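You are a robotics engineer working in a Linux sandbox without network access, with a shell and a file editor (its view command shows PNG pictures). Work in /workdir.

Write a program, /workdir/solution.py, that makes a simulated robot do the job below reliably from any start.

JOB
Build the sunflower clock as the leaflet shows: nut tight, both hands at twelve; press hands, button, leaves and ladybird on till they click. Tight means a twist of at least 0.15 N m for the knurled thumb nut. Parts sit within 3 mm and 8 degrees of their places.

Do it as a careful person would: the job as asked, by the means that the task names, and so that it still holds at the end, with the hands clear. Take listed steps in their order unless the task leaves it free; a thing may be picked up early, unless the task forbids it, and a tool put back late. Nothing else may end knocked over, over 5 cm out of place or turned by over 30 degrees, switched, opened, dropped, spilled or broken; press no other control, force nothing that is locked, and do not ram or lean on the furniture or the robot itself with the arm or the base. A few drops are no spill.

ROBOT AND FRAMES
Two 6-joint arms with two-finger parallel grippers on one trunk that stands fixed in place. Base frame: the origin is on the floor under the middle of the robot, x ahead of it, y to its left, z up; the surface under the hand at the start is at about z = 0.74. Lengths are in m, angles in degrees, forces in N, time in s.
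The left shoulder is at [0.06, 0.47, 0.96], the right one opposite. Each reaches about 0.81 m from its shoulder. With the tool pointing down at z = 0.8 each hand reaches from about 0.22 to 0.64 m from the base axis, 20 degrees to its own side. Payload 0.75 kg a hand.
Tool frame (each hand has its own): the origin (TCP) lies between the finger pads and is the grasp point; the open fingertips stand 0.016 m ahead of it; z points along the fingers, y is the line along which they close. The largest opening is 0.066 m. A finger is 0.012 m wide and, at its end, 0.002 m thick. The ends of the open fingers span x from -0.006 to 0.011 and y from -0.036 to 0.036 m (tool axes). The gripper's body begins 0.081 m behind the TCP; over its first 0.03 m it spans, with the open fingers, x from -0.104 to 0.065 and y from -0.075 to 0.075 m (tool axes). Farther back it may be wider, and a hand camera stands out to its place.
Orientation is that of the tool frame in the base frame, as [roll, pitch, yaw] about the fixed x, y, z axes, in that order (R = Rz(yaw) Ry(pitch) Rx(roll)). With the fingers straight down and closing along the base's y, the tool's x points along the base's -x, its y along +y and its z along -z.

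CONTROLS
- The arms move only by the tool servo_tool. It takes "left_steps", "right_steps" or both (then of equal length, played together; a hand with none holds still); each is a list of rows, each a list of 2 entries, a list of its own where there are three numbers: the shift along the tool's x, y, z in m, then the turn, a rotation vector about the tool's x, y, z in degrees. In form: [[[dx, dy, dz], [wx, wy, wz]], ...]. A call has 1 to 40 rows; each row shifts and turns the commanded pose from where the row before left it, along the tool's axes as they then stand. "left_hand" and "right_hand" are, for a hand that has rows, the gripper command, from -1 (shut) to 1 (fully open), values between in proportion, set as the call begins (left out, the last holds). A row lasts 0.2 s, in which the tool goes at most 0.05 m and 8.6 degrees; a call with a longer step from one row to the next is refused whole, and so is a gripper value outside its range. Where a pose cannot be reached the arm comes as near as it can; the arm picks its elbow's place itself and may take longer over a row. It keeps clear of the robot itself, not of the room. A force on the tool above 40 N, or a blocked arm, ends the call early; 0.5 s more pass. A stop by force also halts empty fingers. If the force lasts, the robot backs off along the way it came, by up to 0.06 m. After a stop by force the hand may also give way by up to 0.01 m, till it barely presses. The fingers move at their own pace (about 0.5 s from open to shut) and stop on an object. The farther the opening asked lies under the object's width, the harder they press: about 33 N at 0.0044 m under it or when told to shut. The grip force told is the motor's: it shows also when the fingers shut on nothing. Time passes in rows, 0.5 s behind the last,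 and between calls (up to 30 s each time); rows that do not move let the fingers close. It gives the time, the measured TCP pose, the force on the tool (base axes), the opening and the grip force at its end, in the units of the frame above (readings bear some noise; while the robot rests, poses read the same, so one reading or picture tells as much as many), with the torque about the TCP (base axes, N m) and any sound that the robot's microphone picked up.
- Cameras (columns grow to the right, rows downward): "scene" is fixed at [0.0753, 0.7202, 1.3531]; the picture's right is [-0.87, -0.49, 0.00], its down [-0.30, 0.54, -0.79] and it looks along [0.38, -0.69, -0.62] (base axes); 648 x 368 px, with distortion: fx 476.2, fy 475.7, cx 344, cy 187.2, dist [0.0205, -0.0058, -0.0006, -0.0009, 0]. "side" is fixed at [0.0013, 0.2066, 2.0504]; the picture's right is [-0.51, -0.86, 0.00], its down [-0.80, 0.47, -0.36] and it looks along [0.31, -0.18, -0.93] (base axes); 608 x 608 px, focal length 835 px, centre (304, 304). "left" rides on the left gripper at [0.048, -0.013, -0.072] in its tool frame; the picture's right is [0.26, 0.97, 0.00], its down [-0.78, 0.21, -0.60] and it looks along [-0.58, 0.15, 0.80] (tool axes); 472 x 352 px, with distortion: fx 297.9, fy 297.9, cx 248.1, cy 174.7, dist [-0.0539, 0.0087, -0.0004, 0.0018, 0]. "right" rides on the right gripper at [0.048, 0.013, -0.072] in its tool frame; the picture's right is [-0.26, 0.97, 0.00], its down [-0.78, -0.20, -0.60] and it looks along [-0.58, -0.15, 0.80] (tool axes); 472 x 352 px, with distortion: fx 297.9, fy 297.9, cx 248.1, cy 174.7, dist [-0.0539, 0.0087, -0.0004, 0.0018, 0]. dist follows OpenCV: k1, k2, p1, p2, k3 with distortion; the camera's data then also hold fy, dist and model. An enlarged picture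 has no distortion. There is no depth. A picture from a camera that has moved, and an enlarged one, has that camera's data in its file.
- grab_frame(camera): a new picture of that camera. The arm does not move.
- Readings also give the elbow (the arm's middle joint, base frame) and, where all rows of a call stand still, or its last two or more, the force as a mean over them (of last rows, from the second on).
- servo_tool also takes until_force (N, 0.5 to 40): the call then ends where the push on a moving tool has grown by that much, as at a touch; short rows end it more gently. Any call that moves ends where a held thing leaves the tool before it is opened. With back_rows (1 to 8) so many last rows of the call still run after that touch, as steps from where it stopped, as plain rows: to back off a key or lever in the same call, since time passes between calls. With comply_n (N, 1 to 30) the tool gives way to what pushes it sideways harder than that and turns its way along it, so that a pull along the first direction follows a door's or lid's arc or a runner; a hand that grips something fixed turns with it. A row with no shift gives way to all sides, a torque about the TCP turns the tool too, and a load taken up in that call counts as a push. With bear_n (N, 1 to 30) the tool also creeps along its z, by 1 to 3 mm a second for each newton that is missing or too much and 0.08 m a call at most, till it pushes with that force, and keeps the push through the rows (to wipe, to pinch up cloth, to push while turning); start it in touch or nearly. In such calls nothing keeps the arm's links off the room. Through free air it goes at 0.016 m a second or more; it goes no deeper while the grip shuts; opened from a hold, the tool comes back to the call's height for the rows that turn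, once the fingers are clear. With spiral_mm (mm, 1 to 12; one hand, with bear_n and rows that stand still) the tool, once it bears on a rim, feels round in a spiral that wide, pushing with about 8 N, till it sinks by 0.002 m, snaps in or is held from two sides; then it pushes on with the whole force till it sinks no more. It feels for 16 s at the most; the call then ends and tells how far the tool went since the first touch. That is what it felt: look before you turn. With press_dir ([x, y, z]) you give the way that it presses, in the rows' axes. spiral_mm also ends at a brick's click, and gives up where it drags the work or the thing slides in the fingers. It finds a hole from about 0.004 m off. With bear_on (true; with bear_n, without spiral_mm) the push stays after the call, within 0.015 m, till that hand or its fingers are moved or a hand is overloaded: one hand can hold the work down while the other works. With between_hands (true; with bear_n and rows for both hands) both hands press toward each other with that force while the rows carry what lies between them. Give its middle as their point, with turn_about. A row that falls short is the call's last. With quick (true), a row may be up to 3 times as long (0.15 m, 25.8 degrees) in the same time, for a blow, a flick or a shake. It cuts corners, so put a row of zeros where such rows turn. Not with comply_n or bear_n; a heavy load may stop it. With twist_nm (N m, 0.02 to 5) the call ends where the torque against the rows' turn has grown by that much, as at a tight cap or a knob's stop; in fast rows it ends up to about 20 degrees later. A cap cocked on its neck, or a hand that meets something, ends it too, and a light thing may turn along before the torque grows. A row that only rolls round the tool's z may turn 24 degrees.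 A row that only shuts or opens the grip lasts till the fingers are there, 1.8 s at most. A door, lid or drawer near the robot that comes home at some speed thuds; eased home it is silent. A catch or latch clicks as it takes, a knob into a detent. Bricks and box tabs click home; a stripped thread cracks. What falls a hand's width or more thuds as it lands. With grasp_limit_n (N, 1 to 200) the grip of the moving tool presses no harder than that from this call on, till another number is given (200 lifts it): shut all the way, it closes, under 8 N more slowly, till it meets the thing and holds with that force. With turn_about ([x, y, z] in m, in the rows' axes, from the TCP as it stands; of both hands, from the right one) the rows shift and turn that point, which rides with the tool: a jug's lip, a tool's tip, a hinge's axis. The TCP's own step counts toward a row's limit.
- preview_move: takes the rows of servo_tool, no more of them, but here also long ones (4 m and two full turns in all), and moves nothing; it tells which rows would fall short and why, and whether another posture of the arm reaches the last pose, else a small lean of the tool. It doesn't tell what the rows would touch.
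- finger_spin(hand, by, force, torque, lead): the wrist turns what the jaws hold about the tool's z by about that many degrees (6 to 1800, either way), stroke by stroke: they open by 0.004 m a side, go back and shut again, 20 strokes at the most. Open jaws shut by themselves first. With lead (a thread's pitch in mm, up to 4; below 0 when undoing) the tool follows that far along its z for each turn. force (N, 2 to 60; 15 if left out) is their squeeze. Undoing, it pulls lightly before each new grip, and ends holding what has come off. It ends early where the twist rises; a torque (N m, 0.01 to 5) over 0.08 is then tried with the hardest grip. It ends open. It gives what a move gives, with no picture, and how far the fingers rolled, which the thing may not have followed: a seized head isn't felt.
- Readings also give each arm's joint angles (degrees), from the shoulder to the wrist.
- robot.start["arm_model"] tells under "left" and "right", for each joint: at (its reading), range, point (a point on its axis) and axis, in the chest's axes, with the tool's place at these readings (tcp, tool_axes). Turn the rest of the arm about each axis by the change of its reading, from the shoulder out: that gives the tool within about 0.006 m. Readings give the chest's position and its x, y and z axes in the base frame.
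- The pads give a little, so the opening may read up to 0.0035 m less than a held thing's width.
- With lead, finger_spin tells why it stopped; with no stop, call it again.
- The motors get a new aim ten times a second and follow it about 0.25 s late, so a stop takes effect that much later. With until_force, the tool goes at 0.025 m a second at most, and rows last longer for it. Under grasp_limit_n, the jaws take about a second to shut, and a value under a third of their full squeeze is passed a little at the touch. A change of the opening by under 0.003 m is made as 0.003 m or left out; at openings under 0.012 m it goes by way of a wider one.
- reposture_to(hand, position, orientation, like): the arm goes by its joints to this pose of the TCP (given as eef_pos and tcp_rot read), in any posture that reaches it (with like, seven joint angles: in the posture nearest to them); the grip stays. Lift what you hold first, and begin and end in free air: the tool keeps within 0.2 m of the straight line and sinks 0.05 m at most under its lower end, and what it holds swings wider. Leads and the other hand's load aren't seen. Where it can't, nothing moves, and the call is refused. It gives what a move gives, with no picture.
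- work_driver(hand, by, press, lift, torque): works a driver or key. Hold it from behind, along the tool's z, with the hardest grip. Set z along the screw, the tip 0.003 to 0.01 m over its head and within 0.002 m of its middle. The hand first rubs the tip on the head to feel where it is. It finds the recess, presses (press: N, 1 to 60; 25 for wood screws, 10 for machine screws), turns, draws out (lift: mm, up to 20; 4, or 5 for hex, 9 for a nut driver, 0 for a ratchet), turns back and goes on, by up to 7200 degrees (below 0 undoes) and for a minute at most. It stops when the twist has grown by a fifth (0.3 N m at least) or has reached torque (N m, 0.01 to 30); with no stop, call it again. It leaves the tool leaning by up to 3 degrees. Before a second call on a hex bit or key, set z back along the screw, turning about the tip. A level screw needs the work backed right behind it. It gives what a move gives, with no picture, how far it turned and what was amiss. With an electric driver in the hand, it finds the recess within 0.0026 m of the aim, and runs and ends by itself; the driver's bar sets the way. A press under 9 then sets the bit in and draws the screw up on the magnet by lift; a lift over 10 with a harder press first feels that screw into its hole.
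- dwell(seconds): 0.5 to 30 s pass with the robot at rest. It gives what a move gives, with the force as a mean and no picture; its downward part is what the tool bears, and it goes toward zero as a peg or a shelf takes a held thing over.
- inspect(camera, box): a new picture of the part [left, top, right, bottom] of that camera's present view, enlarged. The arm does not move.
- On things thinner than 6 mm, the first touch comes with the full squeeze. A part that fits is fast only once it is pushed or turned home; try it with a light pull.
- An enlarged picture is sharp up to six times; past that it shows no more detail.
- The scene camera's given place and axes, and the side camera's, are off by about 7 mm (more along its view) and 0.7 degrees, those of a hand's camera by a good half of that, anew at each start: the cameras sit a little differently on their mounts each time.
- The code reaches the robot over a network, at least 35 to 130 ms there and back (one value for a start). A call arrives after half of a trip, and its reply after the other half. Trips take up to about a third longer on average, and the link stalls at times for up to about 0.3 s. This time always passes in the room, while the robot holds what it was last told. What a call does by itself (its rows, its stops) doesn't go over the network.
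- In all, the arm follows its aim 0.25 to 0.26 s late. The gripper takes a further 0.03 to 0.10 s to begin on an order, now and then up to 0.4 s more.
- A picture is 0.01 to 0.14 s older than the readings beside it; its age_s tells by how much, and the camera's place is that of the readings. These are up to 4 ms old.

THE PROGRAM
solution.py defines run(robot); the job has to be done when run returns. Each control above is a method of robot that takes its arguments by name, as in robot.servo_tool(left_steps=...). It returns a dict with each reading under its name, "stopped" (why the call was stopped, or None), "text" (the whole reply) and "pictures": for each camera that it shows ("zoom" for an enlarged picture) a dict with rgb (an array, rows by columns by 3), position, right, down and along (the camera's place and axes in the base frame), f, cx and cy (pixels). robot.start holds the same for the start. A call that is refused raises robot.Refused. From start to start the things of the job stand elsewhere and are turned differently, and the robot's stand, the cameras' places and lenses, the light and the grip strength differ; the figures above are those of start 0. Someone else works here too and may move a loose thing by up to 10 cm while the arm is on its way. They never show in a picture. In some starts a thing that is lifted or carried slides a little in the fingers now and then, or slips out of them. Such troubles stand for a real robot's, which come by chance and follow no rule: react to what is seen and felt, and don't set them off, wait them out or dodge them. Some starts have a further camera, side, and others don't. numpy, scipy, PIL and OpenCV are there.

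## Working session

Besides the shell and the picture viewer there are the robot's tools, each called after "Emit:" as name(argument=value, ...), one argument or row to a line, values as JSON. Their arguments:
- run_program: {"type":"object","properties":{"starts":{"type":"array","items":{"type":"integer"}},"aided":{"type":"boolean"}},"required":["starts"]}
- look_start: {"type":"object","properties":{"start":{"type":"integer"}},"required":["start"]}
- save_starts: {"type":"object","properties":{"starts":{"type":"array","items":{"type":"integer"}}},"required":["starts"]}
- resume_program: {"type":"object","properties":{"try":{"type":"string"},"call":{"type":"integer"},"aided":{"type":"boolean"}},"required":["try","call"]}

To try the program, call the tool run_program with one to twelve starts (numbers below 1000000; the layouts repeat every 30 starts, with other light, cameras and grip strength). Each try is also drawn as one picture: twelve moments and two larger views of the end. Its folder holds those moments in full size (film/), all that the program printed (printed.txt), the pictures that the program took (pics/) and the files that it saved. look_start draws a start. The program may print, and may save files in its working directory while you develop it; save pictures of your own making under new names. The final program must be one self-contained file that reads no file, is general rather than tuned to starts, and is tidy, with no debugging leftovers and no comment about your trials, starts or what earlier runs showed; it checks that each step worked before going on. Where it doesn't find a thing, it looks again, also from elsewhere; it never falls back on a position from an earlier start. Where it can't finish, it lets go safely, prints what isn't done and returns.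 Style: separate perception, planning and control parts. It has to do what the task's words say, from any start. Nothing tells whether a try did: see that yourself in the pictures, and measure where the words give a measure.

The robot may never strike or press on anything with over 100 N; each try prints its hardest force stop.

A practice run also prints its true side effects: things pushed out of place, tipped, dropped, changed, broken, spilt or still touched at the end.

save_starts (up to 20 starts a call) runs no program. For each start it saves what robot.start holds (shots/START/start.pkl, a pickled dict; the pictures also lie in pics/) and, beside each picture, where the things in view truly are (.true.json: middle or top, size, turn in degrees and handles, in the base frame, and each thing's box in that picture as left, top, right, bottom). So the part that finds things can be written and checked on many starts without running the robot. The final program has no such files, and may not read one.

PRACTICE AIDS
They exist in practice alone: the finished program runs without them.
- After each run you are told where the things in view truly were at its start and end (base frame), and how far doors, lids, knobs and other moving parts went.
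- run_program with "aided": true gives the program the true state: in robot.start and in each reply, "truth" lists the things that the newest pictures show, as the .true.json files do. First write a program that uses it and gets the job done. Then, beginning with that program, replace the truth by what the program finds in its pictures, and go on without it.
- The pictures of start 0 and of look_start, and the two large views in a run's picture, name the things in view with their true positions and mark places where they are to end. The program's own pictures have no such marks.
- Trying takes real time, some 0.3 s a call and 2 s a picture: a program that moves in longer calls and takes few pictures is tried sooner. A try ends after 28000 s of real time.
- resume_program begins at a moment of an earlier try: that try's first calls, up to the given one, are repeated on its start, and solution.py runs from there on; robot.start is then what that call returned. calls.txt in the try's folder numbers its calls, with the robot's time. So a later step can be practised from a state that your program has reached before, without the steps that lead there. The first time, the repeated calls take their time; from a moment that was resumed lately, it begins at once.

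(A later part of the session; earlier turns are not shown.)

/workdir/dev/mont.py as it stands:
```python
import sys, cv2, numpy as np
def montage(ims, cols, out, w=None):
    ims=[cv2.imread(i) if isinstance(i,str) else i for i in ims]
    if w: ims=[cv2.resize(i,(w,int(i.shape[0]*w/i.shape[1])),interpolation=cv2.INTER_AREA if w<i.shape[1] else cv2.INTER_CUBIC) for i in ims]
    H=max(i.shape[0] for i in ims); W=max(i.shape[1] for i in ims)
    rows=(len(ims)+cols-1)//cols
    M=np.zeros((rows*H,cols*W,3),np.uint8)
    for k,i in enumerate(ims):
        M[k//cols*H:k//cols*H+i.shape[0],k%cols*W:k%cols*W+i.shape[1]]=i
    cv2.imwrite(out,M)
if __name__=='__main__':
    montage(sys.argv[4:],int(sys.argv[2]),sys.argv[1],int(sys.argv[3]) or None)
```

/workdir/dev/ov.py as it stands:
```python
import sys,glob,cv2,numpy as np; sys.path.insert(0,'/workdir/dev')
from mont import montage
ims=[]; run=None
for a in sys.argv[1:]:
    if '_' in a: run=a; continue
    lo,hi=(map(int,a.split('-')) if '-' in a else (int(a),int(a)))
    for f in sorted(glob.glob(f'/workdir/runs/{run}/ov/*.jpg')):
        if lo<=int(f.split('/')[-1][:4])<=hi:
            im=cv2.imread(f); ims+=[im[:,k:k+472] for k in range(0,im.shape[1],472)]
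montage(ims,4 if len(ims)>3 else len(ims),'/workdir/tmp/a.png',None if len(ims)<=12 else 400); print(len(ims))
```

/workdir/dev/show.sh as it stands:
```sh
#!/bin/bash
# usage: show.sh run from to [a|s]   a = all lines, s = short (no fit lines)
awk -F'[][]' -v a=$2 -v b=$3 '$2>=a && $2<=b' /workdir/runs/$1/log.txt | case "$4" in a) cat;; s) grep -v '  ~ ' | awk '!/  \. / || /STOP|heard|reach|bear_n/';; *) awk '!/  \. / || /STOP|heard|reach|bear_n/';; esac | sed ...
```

```bash
cd /workdir; for s in 28 29 30 33 37 38 54; do echo == $s; grep -E '!!|Traceback|left the tool' runs/033_start$s/log.txt | cut -c1-150; done; W=200 dev/show.sh 033_start30 335 470 | grep -v 'settled' | head -70
```

```text
== 28
[268]   . servo_ r 5  t 238.30 F [-0.1, 0.5, 1.9]  M [-0.12, 0.07, 0.04] gap 0.00 STOP stopped in row 5 (right hand): the held thing left the tool; th
[268] !! setback relay a move has ended early
[480]   . servo_ r 33  t 438.70 F [-0.5, -0.3, -0.4]  M [-0.01, 0.03, -0.02] gap 0.00 STOP stopped in row 6 (right hand): the held thing left the tool
[480] !! setback place_stalk a move has ended early
== 29
[322] !! setback take the large petal ring is lost from sight
== 30
[435] !! setback step the numbered petal ring is lost from sight
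[630] !! setback survey the stalk is not to be seen
[839] !! setback survey the stalk is not to be seen
[1046] !! setback survey the stalk is not to be seen
== 33
[361] !! setback step the large petal ring has slid
[696]   . servo_ r 7  t 670.40 F [0.4, -1.0, 1.6]  M [0.0, 0.04, -0.01] gap 30.70 STOP stopped in row 5 (right hand): the held thing left the tool; th
[716] !! setback aim the numbered petal ring has slipped out
[912] !! setback inspect_seat the numbered petal ring is not on its post
[1145] !! setback survey the stalk is not to be seen
== 37
[558]   . servo_ r 15  t 630.60 F [0.3, -0.5, 0.3]  M [0.07, 0.02, -0.03] gap 0.00 STOP stopped in row 7 (right hand): the held thing left the tool; t
[558] !! setback step a move has ended early
[1234] !! setback step the leaves has slid
== 38
[382]   . servo_ r 12  t 406.20 F [2.5, 1.1, 2.7]  M [-0.01, 0.1, -0.04] gap 19.10 STOP stopped in row 4 (right hand): the held thing left the tool; t
[382] !! setback step a move has ended early
== 54
[197] !! setback take the thumb nut is lost from sight
[338] ~ watch_large+stalk 0.87 0.77 0.74 0.49 tries 7
[338] at [-1.1 1.4 26.1 0.1 -0.3 0.9] h 48.1 corr [-1.3 -0.5 0.2 -0.2 0.1 -0.2] [-0.9 1.5 1. -0. -0.2 -0.1]
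[343] ~ watch_large+stalk 0.84 0.64 0.74 0.59 tries 6
[343] at [-0.6 0.1 17.8 0.1 0.4 0.1] h 39.8 corr [-0.7 -0.8 0.3 -0.2 0.2 -0.1] [-0.9 1.1 0.8 0. -0.1 -0.]
[343] gate 43 end
[343] >> lower
[348] ~ watch_large+stalk 0.85 0.62 0.79 0.51 tries 6
[348] at [0.6 -0.2 8.4 0.1 -0.3 -0.] h 30.4 corr [-1. -1.3 -0.3 -0. 0.3 -0.2] [-1.1 1.3 0.1 0. -0. 0.1]
[353] ~ watch_large+stalk 0.86 0.53 0.84 0.60 tries 6
[353] at [-0.5 0.7 0.1 0.4 -0.1 -0.1] h 22.1 corr [-1. -1.5 -0.1 -0. 0.3 -0.3] [-1.8 1.6 0.3 -0.1 0.1 0.]
[353] >> release
[359] ~ watch_large+stalk 0.94 0.66 0.80 0.58 tries 4
[359] on post [-0.6 0.5 21.9] yaw 0.4 tilt 0.1
[360] truth stalk [315.86 -6.6 740.] -166.00 tilt 0 mine [322.05 -7.6 740.01] -166.11
[360] truth large petal ring [-0.04 0.42 22.] 0.0 tilt 0 age 0 mine [-0.6 0.48 21.94] 0.4 0.1
[360] >> step numbered petal ring
[360] >> place_stalk numbered petal ring
[360] >> take numbered petal ring right tilt 0 cost 2.1
[367] ~ sight_numbered 0.94 tries 1
[372] ~ sight_numbered 0.94 tries 1
[375] ~ sight_numbered 0.92 tries 1
[378] ~ sight_numbered 0.78 tries 1
[381] ~ sight_held_numbered 0.84 tries 1
[381] hold [0.7 -0.8 -0.7 -0.2 -0.4 0.2] gap 48.5
[385] ~ sight_held_numbered 0.87 tries 1
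[385] hold [0.6 -0.7 -0.7 -0.3 -0.4 0.1] gap 48.5
[387] ~ sight_stalk 0.89 tries 1
[387] >> post_lookout left numbered petal ring 
[392] ~ sight_stalk 0.87 tries 1
[396] ~ watch_numbered+stalk 0.79 0.87 0.68 0.84 tries 11
[396] at [3.5 0.2 79.5 0.3 0.3 0.4] h 112.5 corr [-0.8 -0.5 -1.2 0. -0. 0.] [-1.7 0.3 0.4 0. -0. -0.1]
[396] >> aim 
[401] ~ watch_numbered+stalk 0.78 0.90 0.78 0.47 tries 7
[401] at [-0.6 -1.1 16.2 -0.1 0.1 0.3] h 49.2 corr [-0.7 -0.3 -1.2 0.1 0. -0.1] [0.2 0.4 -1.7 0.3 0.1 -0.1]
[406] ~ watch_numbered+stalk 0.78 0.87 0.79 0.50 tries 7
[406] at [-0.3 -0.8 14. -0.2 0. 0.3] h 47.0 corr [-0.5 -0.1 -1.1 0.1 0. -0.1] [-0.1 0.4 -1.6 0.3 0.1 -0.1]
[411] ? FAILED watch_numbered+stalk 0.30 0.31 0.80 0.44 tries 7
[411] ? FAILED watch_numbered+stalk 0.31 0.75 tries 7
[411] ~ watch_numbered+stalk 0.80 0.48 tries 7
[413] ~ sight_stalk 0.73 tries 1
[417] ~ watch_numbered+stalk 0.78 0.86 0.39 0.29 tries 13
[417] at [1.2 -0. 8.9 -5.5 -6. 0.] h 41.9 corr [-0.4 -0.4 -0.7 0.5 -0.3 -0.1] [0.4 0.1 1. 0.1 -0.8 -0.1]
[419] felt
[423] ? FAILED watch_numbered+stalk 0.40 0.29 0.82 0.32 tries 7
[423] ? FAILED watch_numbered+stalk 0.40 0.44 tries 7
[423] ? FAILED watch_numbered+stalk 0.82 0.31 tries 7
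[425] ? FAILED sight_stalk 0.40 tries 3
[427] ? FAILED sight_stalk 0.42 tries 3
[431] ? FAILED watch_numbered+stalk 0.89 0.32 0.78 0.26 tries 13
[431] ? FAILED watch_numbered+stalk 0.84 0.36 tries 13
[431] ? FAILED watch_numbered+stalk 0.78 0.29 tries 13
[433] ~ sight_stalk 0.46 tries 3
[435] ? FAILED sight_stalk 0.42 tries 3
[435] at [0. -0.4 4.5 -5.8 -6.2 -1.] h 37.5 corr [-0.5 -0.5 -0.7 0.5 -0.3 -0.1] [0.9 -0. 2.5 -0.5 -0.4 0.2]
[435] gate 43 end
[435] !! setback step the numbered petal ring is lost from sight
[436] truth stalk [316.86 -8.6 739.] -166.00 tilt 2 mine [322.89 -8.13 740.] -166.05
[436] truth numbered petal ring [-1.01 0.67 23.] -1.0 tilt 10 age 0 mine [-57.78 -0.75 8.16] 52.0 171.7
[436] >> let_go left
[438] >> let_go right
[440] >> survey
```

```bash
cd /workdir; W=220 dev/show.sh 033_start30 401 440 a | grep -v '  ~\|FAILED'; python3 dev/ov.py 033_start30 406 411 417 423 431
```

```text
[401] ~ watch_numbered+stalk 0.78 0.90 0.78 0.47 tries 7
[401] at [-0.6 -1.1 16.2 -0.1 0.1 0.3] h 49.2 corr [-0.7 -0.3 -1.2 0.1 0. -0.1] [0.2 0.4 -1.7 0.3 0.1 -0.1]
[402] . servo_ r 1 t 400.00 F [1.2, 0.9, 1.4] M [-0.11, 0.03, 0.01] gap 48.50 
[402] settled [-0.4 0. 1.5] 0.3
[406] ~ watch_numbered+stalk 0.78 0.87 0.79 0.50 tries 7
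[406] at [-0.3 -0.8 14. -0.2 0. 0.3] h 47.0 corr [-0.5 -0.1 -1.1 0.1 0. -0.1] [-0.1 0.4 -1.6 0.3 0.1 -0.1]
[407] . servo_ r 5 t 406.40 F [-2.5, -2.2, 2.5] M [0.02, 0.03, 0.01] gap 48.40 
[411] ~ watch_numbered+stalk 0.80 0.48 tries 7
[413] ~ sight_stalk 0.73 tries 1
[417] ~ watch_numbered+stalk 0.78 0.86 0.39 0.29 tries 13
[417] at [1.2 -0. 8.9 -5.5 -6. 0.] h 41.9 corr [-0.4 -0.4 -0.7 0.5 -0.3 -0.1] [0.4 0.1 1. 0.1 -0.8 -0.1]
[418] . servo_ r 3 t 423.10 F [-3.7, -5.6, 3.9] M [0.18, -0.04, -0.06] gap 48.40 
[419] . servo_ r 10 t 425.70 F [-4.5, -5.4, 5.2] M [0.18, -0.07, -0.03] gap 48.40 
[419] felt
[433] ~ sight_stalk 0.46 tries 3
[435] at [0. -0.4 4.5 -5.8 -6.2 -1.] h 37.5 corr [-0.5 -0.5 -0.7 0.5 -0.3 -0.1] [0.9 -0. 2.5 -0.5 -0.4 0.2]
[435] gate 43 end
[435] !! setback step the numbered petal ring is lost from sight
[436] truth stalk [316.86 -8.6 739.] -166.00 tilt 2 mine [322.89 -8.13 740.] -166.05
[436] truth numbered petal ring [-1.01 0.67 23.] -1.0 tilt 10 age 0 mine [-57.78 -0.75 8.16] 52.0 171.7
[436] >> let_go left
[437] . servo_ l 2 {'left_hand': 1.0} t 452.50 F [0.2, 0.1, 0.8] [-0.18, 0.27, 0.15] M [-0.02, -0.01, 0.03] gap 65.60 
[438] . servo_ l 2 t 453.40 F [-0.9, -0.4, -3.7] M [-0.05, -0.04, 0.05] gap 65.60 
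[438] >> let_go right
[439] . servo_ r 2 {'right_hand': 0.77} t 454.60 F [-1.1, 0.1, 4.7] [-0.32, -0.26, 4.83] M [-0.07, -0.01, 0.0] gap 58.10 
[440] . servo_ r 5 t 456.20 F [1.2, -0.6, -3.0] M [0.14, -0.06, -0.02] gap 58.40 
[440] >> survey
16
```

View /workdir/tmp/a.png

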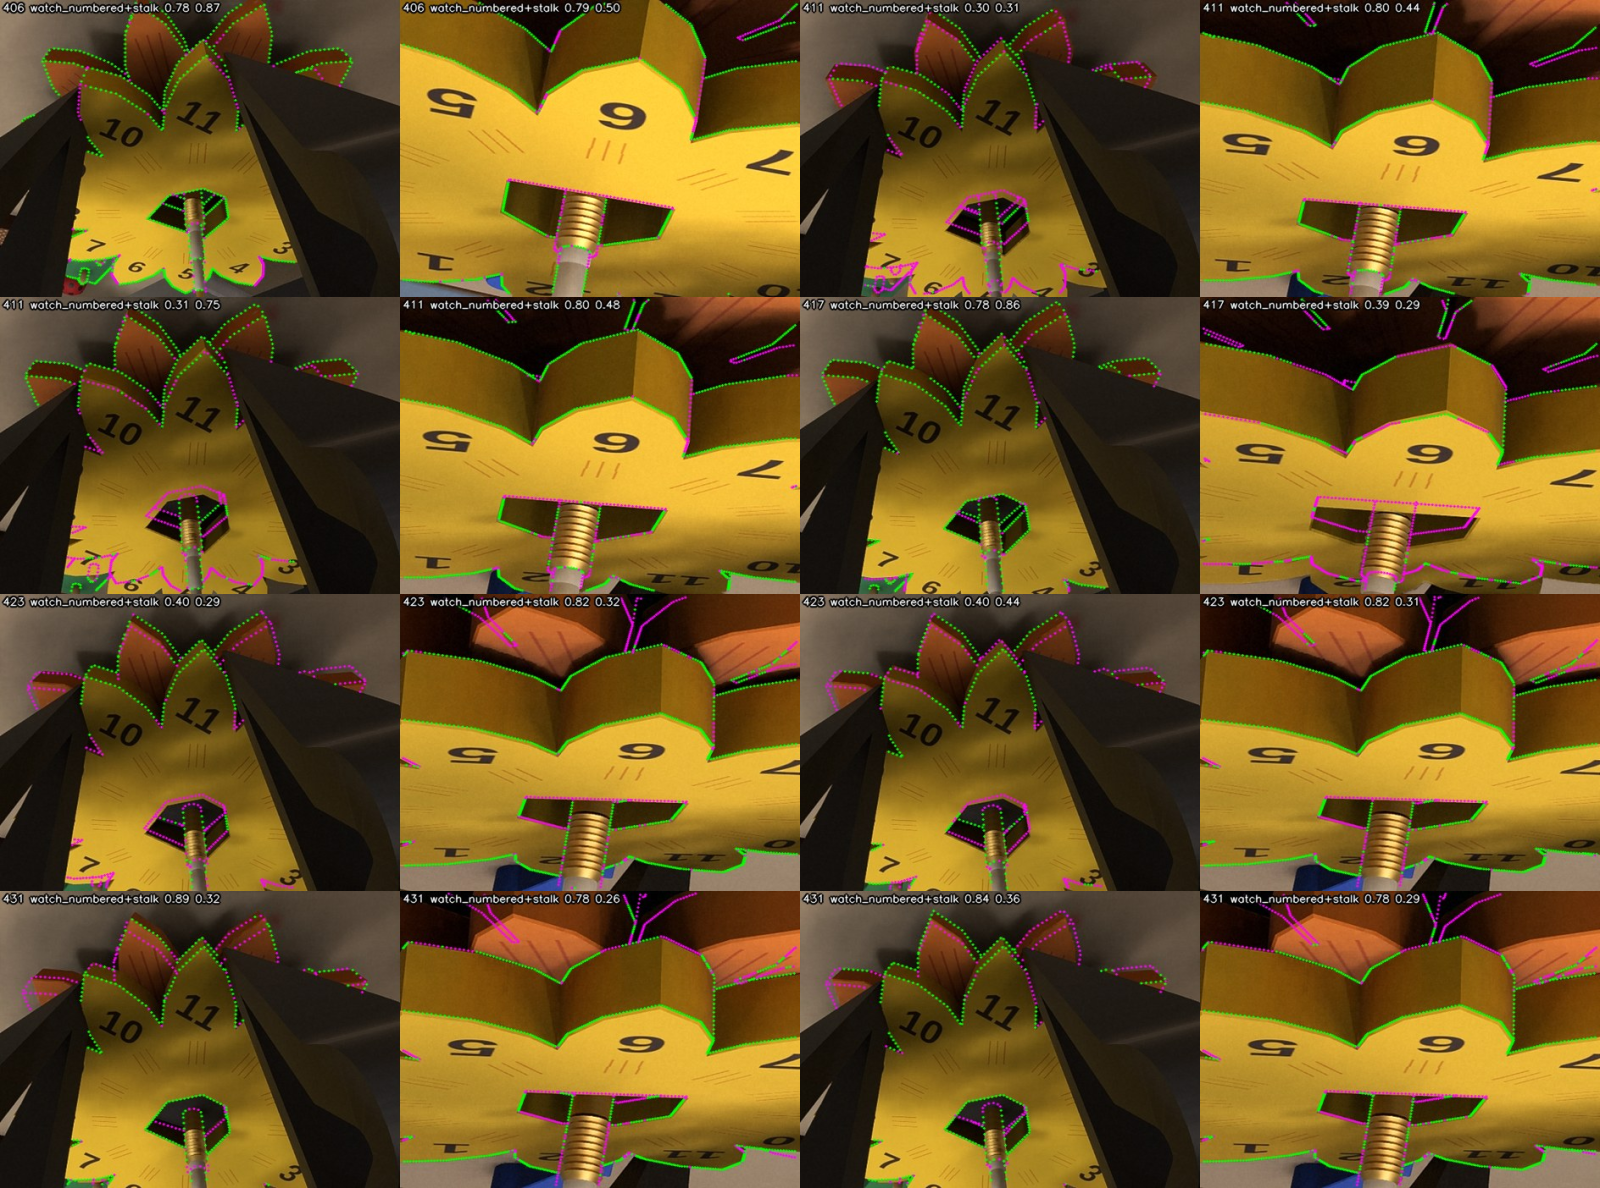

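```bash
cd /workdir; W=220 dev/show.sh 033_start33 655 725 a | grep -v 'settled' | cut -c1-170;  W=220 dev/show.sh 033_start33 885 916 | cut -c1-170; python3 dev/ov.py 033_start33 690 695 700 704 710
```

```text
[658] ~ watch_large+stalk 0.93 0.70 0.71 0.58 tries 4
[658] on post [0.4 0.2 21.9] yaw 0.4 tilt 0.4
[659] truth stalk [318.89 3.17 740.] -167.00 tilt 0 mine [319.24 5.17 740.01] -166.63
[659] truth large petal ring [1.13 0.94 22.] 1.0 tilt 0 age 0 mine [0.44 0.24 21.94] 0.4 0.4
[659] >> step numbered petal ring
[659] >> place_stalk numbered petal ring
[659] >> take numbered petal ring right tilt 0 cost 2.0
[660] . repost l 0 {'hand': 'left', 'position': [0.2579515743760097, -0.016956638176237326, 0.8239523677318936], 'orientation': [-178.9483095659467, -3.381022278674605, -
[661] . servo_ l 23 t 629.40 F [3.6, 1.2, 0.9] M [-0.03, -0.11, -0.02] gap 61.50 
[662] . repost r 0 {'hand': 'right', 'position': [0.3253796374313381, -0.19125088014066333, 0.8262741705147705], 'orientation': [-179.21905554471985, 19.408954535350112, 
[663] . servo_ r 26 t 636.00 F [0.5, 0.6, 1.4] M [-0.15, 0.07, -0.04] gap 65.80 
[664] . servo_ r 2 {'right_hand': 0.85} t 637.10 F [-1.0, 0.3, 1.2] [0.4, 0.29, 1.49] M [-0.09, 0.07, -0.01] gap 60.90 
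[666] ~ sight_numbered 0.90 tries 1
[669] . servo_ r 6 t 641.40 F [0.6, 0.5, 1.7] M [-0.07, 0.03, 0.06] gap 60.90 
[671] ~ sight_numbered 0.92 tries 1
[672] . servo_ r 3 t 643.70 F [1.1, 0.5, 1.9] M [-0.1, 0.07, 0.04] gap 60.90 
[674] ~ sight_numbered 0.90 tries 1
[675] . servo_ r 2 {'right_hand': -1.0, 'grasp_limit_n': 14} t 646.40 F [1.4, 1.8, 4.5] [1.35, 0.44, 3.66] M [-0.03, 0.04, -0.04] gap 48.40 
[677] ~ sight_numbered 0.75 tries 1
[678] . servo_ r 2 t 648.50 F [0.6, -0.2, -2.1] M [0.05, -0.09, -0.01] gap 48.40 
[680] ~ sight_held_numbered 0.79 tries 1
[680] hold [0. 0. 0.5 -0.5 0.7 0.] gap 48.4
[681] . repost r 0 {'hand': 'right', 'position': [0.4371670194806221, -0.1138672595906589, 0.7972487602568037], 'orientation': [179.92565182380756, 1.0982442872964875, -1
[682] . servo_ r 11 t 653.50 F [0.2, 1.0, 1.9] M [-0.09, -0.01, 0.0] gap 47.60 
[684] ~ sight_held_numbered 0.85 tries 1
[684] hold [-4.3 -1. -0.9 -0.2 -0.4 -0.1] gap 47.6
[686] ~ sight_stalk 0.91 tries 1
[686] >> post_lookout left numbered petal ring 
[687] . servo_ l 2 {'left_hand': 1.0} t 657.00 F [-0.1, -0.4, -0.9] [0.4, -0.15, -0.44] M [0.02, -0.1, -0.01] gap 65.50 
[688] . repost l 0 {'hand': 'left', 'position': [0.2964997525677412, 0.49319171480446083, 1.0605107310010995], 'orientation': [-177.83636669242944, -7.64543764956493, -17
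[689] . servo_ l 17 t 661.80 F [0.2, -0.6, 2.4] M [0.02, 0.05, -0.05] gap 65.50 
[691] ~ sight_stalk 0.79 tries 1
[695] ~ watch_numbered+stalk 0.80 0.85 0.81 0.82 tries 11
[695] at [-1.8 -0.3 73. 0.7 -1.8 0.5] h 106.0 corr [0.3 0.6 0.5 0.2 0.1 0.2] [-0.5 -0.9 -0.1 0. 0. 0.]
[695] >> aim 
[696] . servo_ r 7 t 670.40 F [0.4, -1.0, 1.6] M [0.0, 0.04, -0.01] gap 30.70 STOP stopped in row 5 (right hand): the held thing left the tool; the commanded pose is now 
[697] . servo_ r 3 t 671.60 F [0.6, 0.4, 1.3] M [-0.03, 0.04, 0.02] gap 4.90 
[698] . servo_ r 1 t 672.40 F [-0.1, -0.7, 0.9] M [0.0, -0.04, 0.02] gap 0.00 
[699] . servo_ r 2 t 673.30 F [-2.0, -4.1, 0.6] M [0.08, -0.11, 0.03] gap 0.00 
[700] . servo_ r 1 t 674.10 F [1.0, 1.9, -2.5] M [0.11, -0.08, 0.03] gap 0.00 
[704] ? FAILED watch_numbered+stalk 0.11 0.53 0.22 0.47 tries 7
[704] ? FAILED watch_numbered+stalk 0.08 0.84 tries 7
[704] ? FAILED watch_numbered+stalk 0.27 0.51 tries 7
[706] ~ sight_stalk 0.68 tries 1
[708] ~ sight_stalk 0.81 tries 1
[712] ? FAILED watch_numbered+stalk 0.17 0.85 0.19 0.58 tries 13
[712] ? FAILED watch_numbered+stalk 0.22 0.84 tries 13
[712] ? FAILED watch_numbered+stalk 0.20 0.67 tries 13
[714] ~ sight_stalk 0.65 tries 1
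[716] ~ sight_stalk 0.86 tries 1
[716] at [-1.4 -1.1 19.5 -0.1 -0.4 -0.4] h 52.5 corr [-0. 0. 1.2 0.1 0.3 0.] [-0.3 -0. -0.8 -0.1 0.4 0.]
[716] !! setback aim the numbered petal ring has slipped out
[716] gate 43 end
[717] truth stalk [318.89 3.17 740.] -167.00 tilt 0 mine [318.36 4.43 740.] -166.50
[717] truth numbered petal ring [-6.82 -2.36 29.] 6.0 tilt 8 age 0 mine [-60.7 -0.32 17.14] 160.4 179.5
[717] >> let_go left
[718] . servo_ l 2 {'left_hand': 1.0} t 699.50 F [-0.2, 0.0, -0.4] [-0.1, -0.12, -0.03] M [-0.01, 0.03, 0.01] gap 65.50 
[719] . servo_ l 2 t 700.50 F [0.2, -0.1, -4.1] M [-0.08, -0.05, 0.06] gap 65.50 
[719] >> let_go right
[720] . servo_ r 2 {'right_hand': -0.7} t 701.60 F [0.2, 1.3, -0.9] [0.84, 1.3, -0.64] M [-0.03, 0.02, -0.01] gap 9.60 
[721] . servo_ r 3 t 702.80 F [0.4, 1.1, -3.5] M [0.1, -0.07, 0.0] gap 9.90 
[721] >> survey
[722] . repost l 0 {'hand': 'left', 'position': [0.2731613574588184, 0.1955378398203366, 0.8906394060926976], 'orientation': [-178.27675134265613, 22.25489204127643, 107.
[723] . servo_ l 16 t 707.40 F [0.4, 0.2, -2.4] M [-0.03, -0.15, -0.01] gap 65.50 
[724] . servo_ l 2 {'left_hand': 1.0} t 708.40 F [0.5, -0.2, -2.2] [0.44, -0.03, -2.47] M [-0.01, -0.15, -0.01] gap 65.50 
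[725] . repost r 0 {'hand': 'right', 'position': [0.2682803158171191, -0.02287429923996625, 0.8919442022462469], 'orientation': [179.96835112406742, 1.8859526253210275, -
[898] found stal 0.68/2 seed 0.94/1 thum 0.86/2 hour 0.95/1 minu 0.96/3 butt 1.00/3 leav 0.85/2 lady 0.96/2 offsets [0.8 0.3 0. -2.6 -0.3 -1.] [-0.3 -0. 0.1 1.3 -0.5 -0.7
[898] >> step numbered petal ring
[898] >> place_stalk numbered petal ring
[898] >> inspect_seat numbered petal ring
[898] >> post_lookout left numbered petal ring 
[903] ~ sight_stalk 0.66 tries 1
[903] >> post_lookout right numbered petal ring 
[908] ~ sight_stalk 0.71 tries 1
[912] ? FAILED watch_numbered+stalk 0.09 0.62 0.05 0.59 tries 5
[912] ? FAILED watch_numbered+stalk 0.12 0.71 tries 5
[912] ? FAILED watch_numbered+stalk 0.06 0.57 tries 5
[912] on post [-1.4 -1.1 52.5] yaw -0.4 tilt 0.4
[912] !! setback inspect_seat the numbered petal ring is not on its post
[913] truth stalk [318.89 3.17 740.] -167.00 tilt 0 mine [320.15 4.32 740.] -166.60
[913] truth numbered petal ring [-7.04 -3.33 28.] 2.0 tilt 8 age 0 mine [0. 0. -1000.] 0.0 0.0
[913] >> let_go left
[915] >> let_go right
6
```

View /workdir/tmp/a.png

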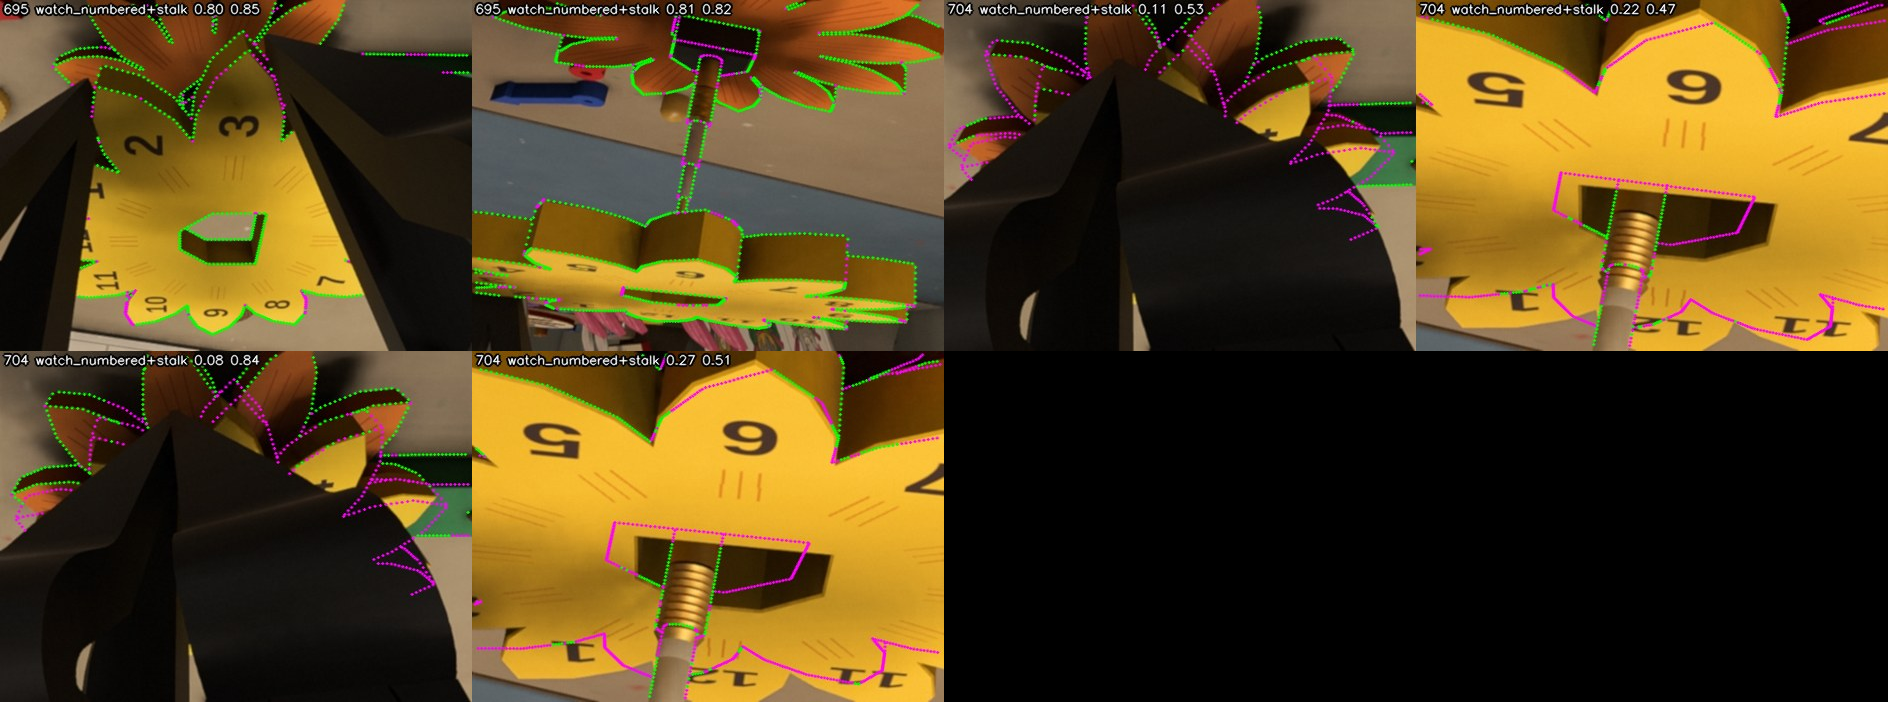

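```bash
cd /workdir; show() { W=190 dev/show.sh $1 $2 $3 a | grep -v '  ~ \|repost\|settled\|let_go' | sed 's/ F \[.*gap/ gap/' | cut -c1-150; echo; }; show 033_start28 262 270; show 033_start28 474 481; show 033_start33 350 362; show 033_start37 552 559; show 033_start37 1224 1235; show 033_start38 376 383; grep -h 'hold \[' runs/03[23]*/log.txt | awk -F'[][]' '{split($4,a," "); if (a[1]^2+a[2]^2+a[3]^2>12 || a[4]^2+a[5]^2+a[6]^2>25) print}'
```

```text
[263] ~ sight_thumb 0.60 tries 2
[264] . servo_ r 1 t 234.70 gap 25.20 
[266] ~ sight_held_thumb 0.74 tries 1
[266] hold [-0.1 0.2 0.1 -0.4 0. 0.2] gap 25.2
[268] . servo_ r 5 t 238.30 gap 0.00 STOP stopped in row 5 (right hand): the held thing left the tool; the commanded pose is now the measured one sto
[268] !! setback relay a move has ended early
[269] truth stalk [487.01 -0.01 740.] 84.00 tilt 0 mine [489.73 -5.97 740.] 83.16
[270] . servo_ l 2 {'left_hand': 1.0} t 239.30 gap 65.80 

[475] ? FAILED sight_stalk 0.47 tries 3
[476] . servo_ r 2 t 432.70 gap 26.30 
[478] ~ sight_held_stalk 0.60 tries 2
[478] hold [-1.5 -2.4 0.8 -0.5 0.3 0.2] gap 26.3
[480] . servo_ r 33 t 438.70 gap 0.00 STOP stopped in row 6 (right hand): the held thing left the tool; the commanded pose is now the measured one
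[480] !! setback place_stalk a move has ended early
[481] truth stalk [452.92 7.99 740.] 85.00 tilt 0 mine [433.13 1.4 818.69] 82.69

[350] . servo_ l 1 t 329.90 gap 63.80 
[351] . servo_ l 3 t 331.10 gap 63.80 
[353] ~ sight_large 0.95 tries 1
[354] . servo_ l 2 {'left_hand': -1.0, 'grasp_limit_n': 14} t 333.80 gap 51.90 
[356] ~ sight_large 0.78 tries 1
[357] . servo_ l 2 t 336.40 gap 51.90 
[359] ? FAILED sight_held_large 0.22 tries 3
[361] ? FAILED sight_held_large 0.22 tries 3
[361] hold [-0. 0. -0. 0. 0. 0.] gap 51.9
[361] !! setback step the large petal ring has slid
[362] truth stalk [318.89 4.17 740.] -167.00 tilt 0 mine [319.21 5.13 740.] -167.21
[362] truth large petal ring [-148.27 -228.33 -5.] -113.0 tilt 13 age 0 mine [-61.74 0.29 15.95] 29.0 179.5

[553] ~ sight_thumb 0.65 tries 1
[554] . servo_ r 2 t 625.30 gap 25.50 
[556] ~ sight_held_thumb 0.68 tries 1
[556] hold [0.1 -0. 0.3 -0.6 0.4 0.1] gap 25.5
[558] . servo_ r 15 t 630.60 gap 0.00 STOP stopped in row 7 (right hand): the held thing left the tool; the commanded pose is now the measured one he
[558] !! setback step a move has ended early
[559] truth stalk [349.89 -2.83 740.] -167.00 tilt 0 mine [350.69 -0.54 740.] -166.79
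[559] truth thumb nut [-99.45 63.16 0.] 105.0 tilt 0 age 0 mine [4.95 -0.11 17.35] -8.1 179.9

[1225] ~ sight_leaves 0.71 tries 1
[1226] . servo_ l 2 t 1517.00 gap 19.00 
[1228] ~ sight_held_leaves 0.72 tries 1
[1228] hold [0.1 -0.1 -0. -0.4 -0.7 -0.1] gap 19.0
[1230] . servo_ l 26 t 1525.70 gap 18.20 
[1232] ? FAILED sight_held_leaves 0.29 tries 3
[1234] ? FAILED sight_held_leaves 0.29 tries 3
[1234] hold [0.1 -0.1 -0. -0.4 -0.7 -0.1] gap 18.2
[1234] !! setback step the leaves has slid
[1235] truth stalk [344.91 -12.05 740.] -168.00 tilt 0 mine [346.42 -7.8 739.99] -167.25
[1235] truth leaves [-0.68 -113.39 46.] -12.0 tilt 1 age 0 mine [2.9 0.03 18.79] 80.3 179.2

[377] ~ sight_numbered 0.59 tries 2
[378] . servo_ r 1 t 401.80 gap 48.40 
[380] ~ sight_held_numbered 0.80 tries 1
[380] hold [0.2 -2. -1.6 -0.5 -0.4 0.2] gap 48.4
[382] . servo_ r 12 t 406.20 gap 19.10 STOP stopped in row 4 (right hand): the held thing left the tool; the commanded pose is now the measured one st
[382] !! setback step a move has ended early
[383] truth stalk [321.86 -1.6 740.] -166.00 tilt 0 mine [319.83 -1.37 740.01] -165.85
[383] truth numbered petal ring [-165.57 204.53 0.] -5.0 tilt 0 age 0 mine [-57.64 0.15 17.35] -2.6 179.6

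[294]    hold [-0.7  3.1 -1.7  0.3 -0.3  0. ] gap 28.5
[298]    hold [-0.6  3.3 -1.7  0.5 -0.5 -0.1] gap 28.5
[1302]    hold [ 1.  -0.3 -0.3 -2.2 -4.4 -1.4] gap 20.8
[231]    hold [-0.1  4.  -2.2  0.3 -0.1  0.1] gap 28.2
[1263]    hold [-0.3 -0.3 -0.3 -1.9  3.1 -4. ] gap 21.3
[246]    hold [  3.6  -2.8 -16.8   2.7   1.   -1.4] gap 0.0
[248]    hold [  3.6  -2.8 -16.8   2.7   1.   -1.4] gap 0.0
[408]    hold [ -6.6  -0.7 -16.7   1.5  -3.4   4.2] gap 0.0
[1551]    hold [  0.3   0.4   0.5   1.2   1.2 -12.9] gap 17.9
[1633]    hold [-0.1  0.  -0.2  4.9  1.  -0.1] gap 20.1
[222]    hold [-0.6  4.8 -2.3  1.2 -1.3 -0.3] gap 27.6
[226]    hold [-1.5  6.5 -3.7  1.1 -0.4 -0.2] gap 27.6
[480]    hold [ 3.1 -4.1 -1.   0.5  0.  -0.6] gap 47.6
[541]    hold [ 4.  -0.3 -0.3  0.6 -0.5  0.1] gap 52.8
[255]    hold [-0.5 -0.6 -5.4 -0.7  0.2  0.6] gap 25.4
[286]    hold [-2.8 -1.9 -1.2  0.5 -0.7  0.3] gap 51.5
[298]    hold [-3.5  0.1 -2.   0.3 -0.6 -0.4] gap 51.4
[1526]    hold [ -1.2  -0.1  -1.9   2.8   2.  -12.5] gap 17.4
[256]    hold [-1.1  3.9 -2.2  0.3 -0.1  0.1] gap 28.4
[260]    hold [-1.1  4.3 -2.4  0.3 -0.2  0. ] gap 28.4
[1007]    hold [-0.5  0.7 -1.2  5.3  1.9 -0.5] gap 18.4
[331]    hold [-1.2  5.2 -2.5  0.2 -0.2  0.1] gap 27.8
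[684]    hold [-4.3 -1.  -0.9 -0.2 -0.4 -0.1] gap 47.6
[267]    hold [-0.5  3.1 -1.5  0.4 -0.  -0.2] gap 28.2
[439]    hold [ 4.8 -3.1 -0.6  1.3  1.9  3.1] gap 52.4
[740]    hold [ 0.2  0.1  0.1  1.2 -2.1  5.8] gap 25.8
[280]    hold [ -0.    3.2 -19.6  -4.3   0.1  -0.6] gap 28.4
[554]    hold [-2.8 -5.1 -2.3  0.1 -0.3 -0.9] gap 47.5
[1289]    hold [ 1.   1.  -0.4  4.5 -3.1 -0.2] gap 21.3
[1293]    hold [ 1.3  1.1 -0.6  3.8 -3.8 -0.2] gap 21.3
[302]    hold [-0.6  3.2 -1.3  0.7 -0.2 -0.2] gap 28.2
[1178]    hold [-0.3 -0.5 -0.1 -5.1  4.2 -0.2] gap 20.4
[359]    hold [ 4.1  1.2 -0.9  0.1  0.3  0.2] gap 47.3
[531]    hold [-0.  -0.   0.2 -1.  -2.2 -6.1] gap 25.5
```

```bash
cd /workdir; cat tmp/r1.py; ls runs/033_start31/rec | awk -F_ '{print $2"_"$3}' | sort | uniq -c; cat src/00_head.py | sed -n 1,256p
```

```text
exec(open('/workdir/dev/nw.py').read())
import time
run=None; out=[]
for a in sys.argv[1:]:
    if '_' in a: run=a; continue
    lo,hi=(map(int,a.split('-')) if '-' in a else (int(a),int(a)))
    for f in recs(run):
        n=int(os.path.basename(f)[:4])
        if lo<=n<=hi:
            Dev.calls=n; t=time.time(); r,scene,args=replay(f); print('      t',round(time.time()-t,2))
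ims=[im[:,k:k+472] for im in OVS for k in range(0,im.shape[1],472)]
montage(ims,4 if len(ims)>3 else len(ims),'/workdir/tmp/a.png',400)
      4 calibrate_.pkl
      4 sight_button.pkl
     23 sight_held
      4 sight_hour.pkl
      4 sight_ladybird.pkl
      4 sight_large.pkl
      4 sight_leaves.pkl
      4 sight_minute.pkl
      4 sight_numbered.pkl
      4 sight_seed.pkl
     28 sight_stalk.pkl
      9 sight_thumb.pkl
     14 spot_.pkl
      5 watch_button.pkl
     10 watch_hour.pkl
      5 watch_ladybird.pkl
      6 watch_large.pkl
      7 watch_leaves.pkl
      8 watch_minute.pkl
      4 watch_numbered.pkl
     11 watch_seed.pkl
     21 watch_thumb.pkl
"""Builds the sunflower clock with two arms.

The file has five parts: geometry, the kit's shapes, perception, planning and
control. Lengths are in metres and angles in radians unless a name says mm or
the value is passed through np.radians.
"""
import contextlib
import functools
import itertools
from dataclasses import dataclass, replace

import cv2
import numpy as np
from scipy.optimize import least_squares
from scipy.spatial import ConvexHull
from scipy.spatial.transform import Rotation

MM = 1e-3
DEG = np.pi / 180
TABLE_Z = 0.74
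DECK_EDGE = (0.186, 0.849)
UP = np.array([0.0, 0.0, 1.0])
HANGING = np.diag([1.0, -1.0, -1.0, 1.0])


# =============================================================================
# Geometry
# =============================================================================

def pose_of(position=(0, 0, 0), rotation=np.eye(3)):
    pose = np.eye(4)
    pose[:3, :3], pose[:3, 3] = rotation, position
    return pose


def turn(vector):
    return cv2.Rodrigues(np.asarray(vector, float))[0]


def turn_vector(rotation):
    return Rotation.from_matrix(rotation[:3, :3]).as_rotvec()


def nearest_rotation(matrix):
    left, _, right = np.linalg.svd(matrix)
    return left @ right


def flat_pose(x, y, z=0.0, yaw=0.0):
    return pose_of((x, y, z), turn(UP * yaw))


def inverse(pose):
    return pose_of(-pose[:3, :3].T @ pose[:3, 3], pose[:3, :3].T)


def apply(pose, points):
    return np.asarray(points) @ pose[:3, :3].T + pose[:3, 3]


def nudge(pose, step):
    """The pose shifted and turned along its own axes."""
    return pose @ pose_of(step[:3], turn(step[3:]))


def step_between(first, second):
    """The inverse of nudge."""
    relative = inverse(first) @ second
    return np.r_[relative[:3, 3], turn_vector(relative)]


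def shifted(pose, shift):
    return pose_of(pose[:3, 3] + shift, pose[:3, :3])


def backed(pose, distance):
    """The pose drawn back along its own z."""
    return pose @ pose_of((0, 0, -distance))


def yaw_of(pose):
    return np.arctan2(pose[1, 0] - pose[0, 1], pose[0, 0] + pose[1, 1])


def tilt_of(pose):
    return np.arccos(np.clip(pose[2, 2], -1, 1))


def wrap(angle, period=2 * np.pi):
    return (angle + period / 2) % period - period / 2


def heading(angle):
    return np.array([np.cos(angle), np.sin(angle), 0.0])


def bearing_of(vector):
    return np.arctan2(vector[1], vector[0])


def norm(vectors):
    return np.linalg.norm(vectors, axis=-1)


def unit(vectors):
    return vectors / np.maximum(norm(vectors), 1e-12)[..., None]


def circle(radius, sides=48, phase=0.0):
    angles = phase + np.arange(sides) * 2 * np.pi / sides
    return radius * np.c_[np.cos(angles), np.sin(angles)]


class Prism:
    """A flat shape of even thickness: an outline and holes, all counter-clockwise, in mm."""
    CELL = 0.1 * MM

    def __init__(self, outline, holes, bottom, top):
        self.loops = [np.asarray(outline, float) * MM] + [np.asarray(h, float)[::-1] * MM for h in holes]
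        self.bottom, self.top = bottom * MM, top * MM
        self.corner = self.loops[0].min(0) - MM
        self.raster = None

    def hull_points(self):
        return np.vstack([np.c_[self.loops[0], np.full(len(self.loops[0]), z)] for z in (self.bottom, self.top)])

    def edges(self, eye, spacing):
        """Points and tangents on the edges that show from the eye."""
        points, tangents = [], []
        for loop in self.loops:
            sides = np.roll(loop, -1, 0) - loop
            ends = np.cumsum(norm(sides))
            count = max(int(ends[-1] / spacing), 8)
            along = (np.arange(count) + 0.5) * ends[-1] / count
            side = np.searchsorted(ends, along)
            ways = unit(sides)
            flat = loop[side] + sides[side] - ways[side] * (ends[side] - along)[:, None]
            facing = ways[:, 1] * (eye[0] - loop[:, 0]) - ways[:, 0] * (eye[1] - loop[:, 1]) > 0
            for z, open_face in ((self.top, eye[2] > self.top), (self.bottom, eye[2] < self.bottom)):
                shown = facing[side] | open_face
                points.append(np.c_[flat, np.full(count, z)][shown])
                tangents.append(np.c_[ways[side], np.zeros(count)][shown])
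            before = np.roll(ways, 1, 0)
            convex = before[:, 0] * ways[:, 1] - before[:, 1] * ways[:, 0] > 0
            for corner in loop[convex & (facing != np.roll(facing, 1))]:
                slant = norm(eye[:2] - corner) / norm(eye - np.r_[corner, self.top])
                rungs = int((self.top - self.bottom) * slant / spacing)
                heights = self.bottom + (np.arange(rungs) + 0.5) / max(rungs, 1) * (self.top - self.bottom)
                points.append(np.c_[np.tile(corner, (rungs, 1)), heights])
                tangents.append(np.tile(UP, (rungs, 1)))
        return np.vstack(points), np.vstack(tangents)

    def contains(self, points):
        if self.raster is None:
            size = np.ceil((self.loops[0].max(0) + MM - self.corner) / self.CELL).astype(int)
            raster = np.zeros(size[::-1], np.uint8)
            cv2.fillPoly(raster, [np.int32((loop - self.corner) / self.CELL) for loop in self.loops], 1)
            self.raster = cv2.erode(raster, np.ones((3, 3), np.uint8)).astype(bool)
        cells = np.clip(((points[..., :2] - self.corner) / self.CELL).astype(int), 0,
                        np.array(self.raster.shape[::-1]) - 1)
        return self.raster[cells[..., 1], cells[..., 0]]

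    def hides(self, points, eye):
        return hides_within(self, points, eye, 14)


class Lathe:
    """An upright turned shape: (radius, height) pairs from the bottom up, in mm."""

    def __init__(self, profile, centre=(0, 0), creases=()):
        self.profile = np.asarray(profile, float) * MM
        self.centre = np.r_[centre, 0.0] * MM
        self.creases = creases
        self.bottom, self.top = self.profile[0, 1], self.profile[-1, 1]

    def hull_points(self):
        return np.vstack([np.c_[circle(r, 16), np.full(16, z)] for r, z in self.profile]) + self.centre

    def edges(self, eye, spacing):
        """Points and tangents on the outline, and on the marked creases, as seen from the eye."""
        eye = eye - self.centre
        bearing, away = np.arctan2(eye[1], eye[0]), np.hypot(*eye[:2])
        rise = np.diff(self.profile, axis=0)
        normals = np.vstack([[0, -1], unit(np.c_[rise[:, 1], -rise[:, 0]]), [0, 1]])
        points, tangents = [], []
        for index, (radius, z) in enumerate(self.profile):
            count = max(int(2 * np.pi * radius / spacing), 6)
            angles = bearing + (np.arange(count) + 0.5) * 2 * np.pi / count
            below, above = (n[0] * (away * np.cos(angles - bearing) - radius) + n[1] * (eye[2] - z) > 0
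                            for n in normals[index:index + 2])
            angles = angles[(below | above) if index in self.creases else (below != above)]
            points.append(np.c_[radius * np.cos(angles), radius * np.sin(angles), np.full(len(angles), z)])
            tangents.append(np.c_[-np.sin(angles), np.cos(angles), np.zeros(len(angles))])
        for (radius, z), (wider, higher), (out, up) in zip(self.profile, rise, normals[1:]):
            limb = (radius - up / max(out, 1e-9) * (eye[2] - z)) / max(away, 1e-9)
            if abs(limb) >= 1:
                continue
            for angle in (bearing - np.arccos(limb), bearing + np.arccos(limb)):
                start, way = radius * heading(angle) + z * UP, wider * heading(angle) + higher * UP
                count = int(norm(np.cross(way, unit(eye - start))) / spacing + 0.5)
                points.append(start + np.outer((np.arange(count) + 0.5) / max(count, 1), way))
                tangents.append(np.tile(unit(way), (count, 1)))
        return np.vstack(points) + self.centre, np.vstack(tangents)

    def contains(self, points):
        radius = np.interp(points[..., 2], self.profile[:, 1], self.profile[:, 0])
        return norm(points[..., :2] - self.centre[:2]) < radius - 0.08 * MM

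    def hides(self, points, eye):
        return hides_within(self, points, eye, 24)


def hides_within(solid, points, eye, probes):
    """Whether the lines from the points to the eye pass through an upright solid."""
    rays = eye - points
    climb = np.where(np.abs(rays[:, 2]) < 1e-9, 1e-9, rays[:, 2])
    enter, leave = np.sort(np.clip(np.c_[solid.bottom - points[:, 2], solid.top - points[:, 2]]
                                   / climb[:, None], 0, 1), axis=1).T
    shares = enter[:, None] + np.outer(leave - enter, np.linspace(0.02, 0.98, probes))
    return solid.contains(points[:, None] + shares[..., None] * rays[:, None]).any(1) & (leave - enter > 1e-5)


class Block:
    """A convex shape given by its corners in mm. Among the cut corners, where it goes on, it has no edges."""

    def __init__(self, corners, cut=()):
        self.corners = np.array([*corners, *cut], float) * MM
        hull = ConvexHull(self.corners)
        self.planes = hull.equations
        ridges = [(face, other, *np.delete(hull.simplices[face], k))
                  for face, others in enumerate(hull.neighbors) for k, other in enumerate(others) if face < other]
        self.ridges = [ridge for ridge in ridges if min(ridge[2:]) < len(corners)]

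    def hull_points(self):
        return self.corners

    def edges(self, eye, spacing):
        """Points and tangents on the outline as seen from the eye."""
        facing = self.planes @ np.r_[eye, 1] > 0
        points, tangents = [np.zeros((0, 3))], [np.zeros((0, 3))]
        for face, other, first, second in self.ridges:
            if facing[face] != facing[other]:
                start, way = self.corners[first], self.corners[second] - self.corners[first]
                count = int(norm(np.cross(way, unit(eye - start))) / spacing + 0.5)
                points.append(start + np.outer((np.arange(count) + 0.5) / max(count, 1), way))
                tangents.append(np.tile(unit(way), (count, 1)))
        return np.vstack(points), np.vstack(tangents)

    def distance(self, points):
        return (points @ self.planes[:, :3].T + self.planes[:, 3]).max(1)

    def hides(self, points, eye):
        outside = points @ self.planes[:, :3].T + self.planes[:, 3] + 0.03 * MM
        rate = (eye - points) @ self.planes[:, :3].T
        crossing = -outside / np.where(np.abs(rate) < 1e-12, 1e-12, rate)
        return (np.where(rate < 0, crossing, 0).max(1).clip(0) < np.where(rate >= 0, crossing, 1).min(1).clip(None, 1))
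```

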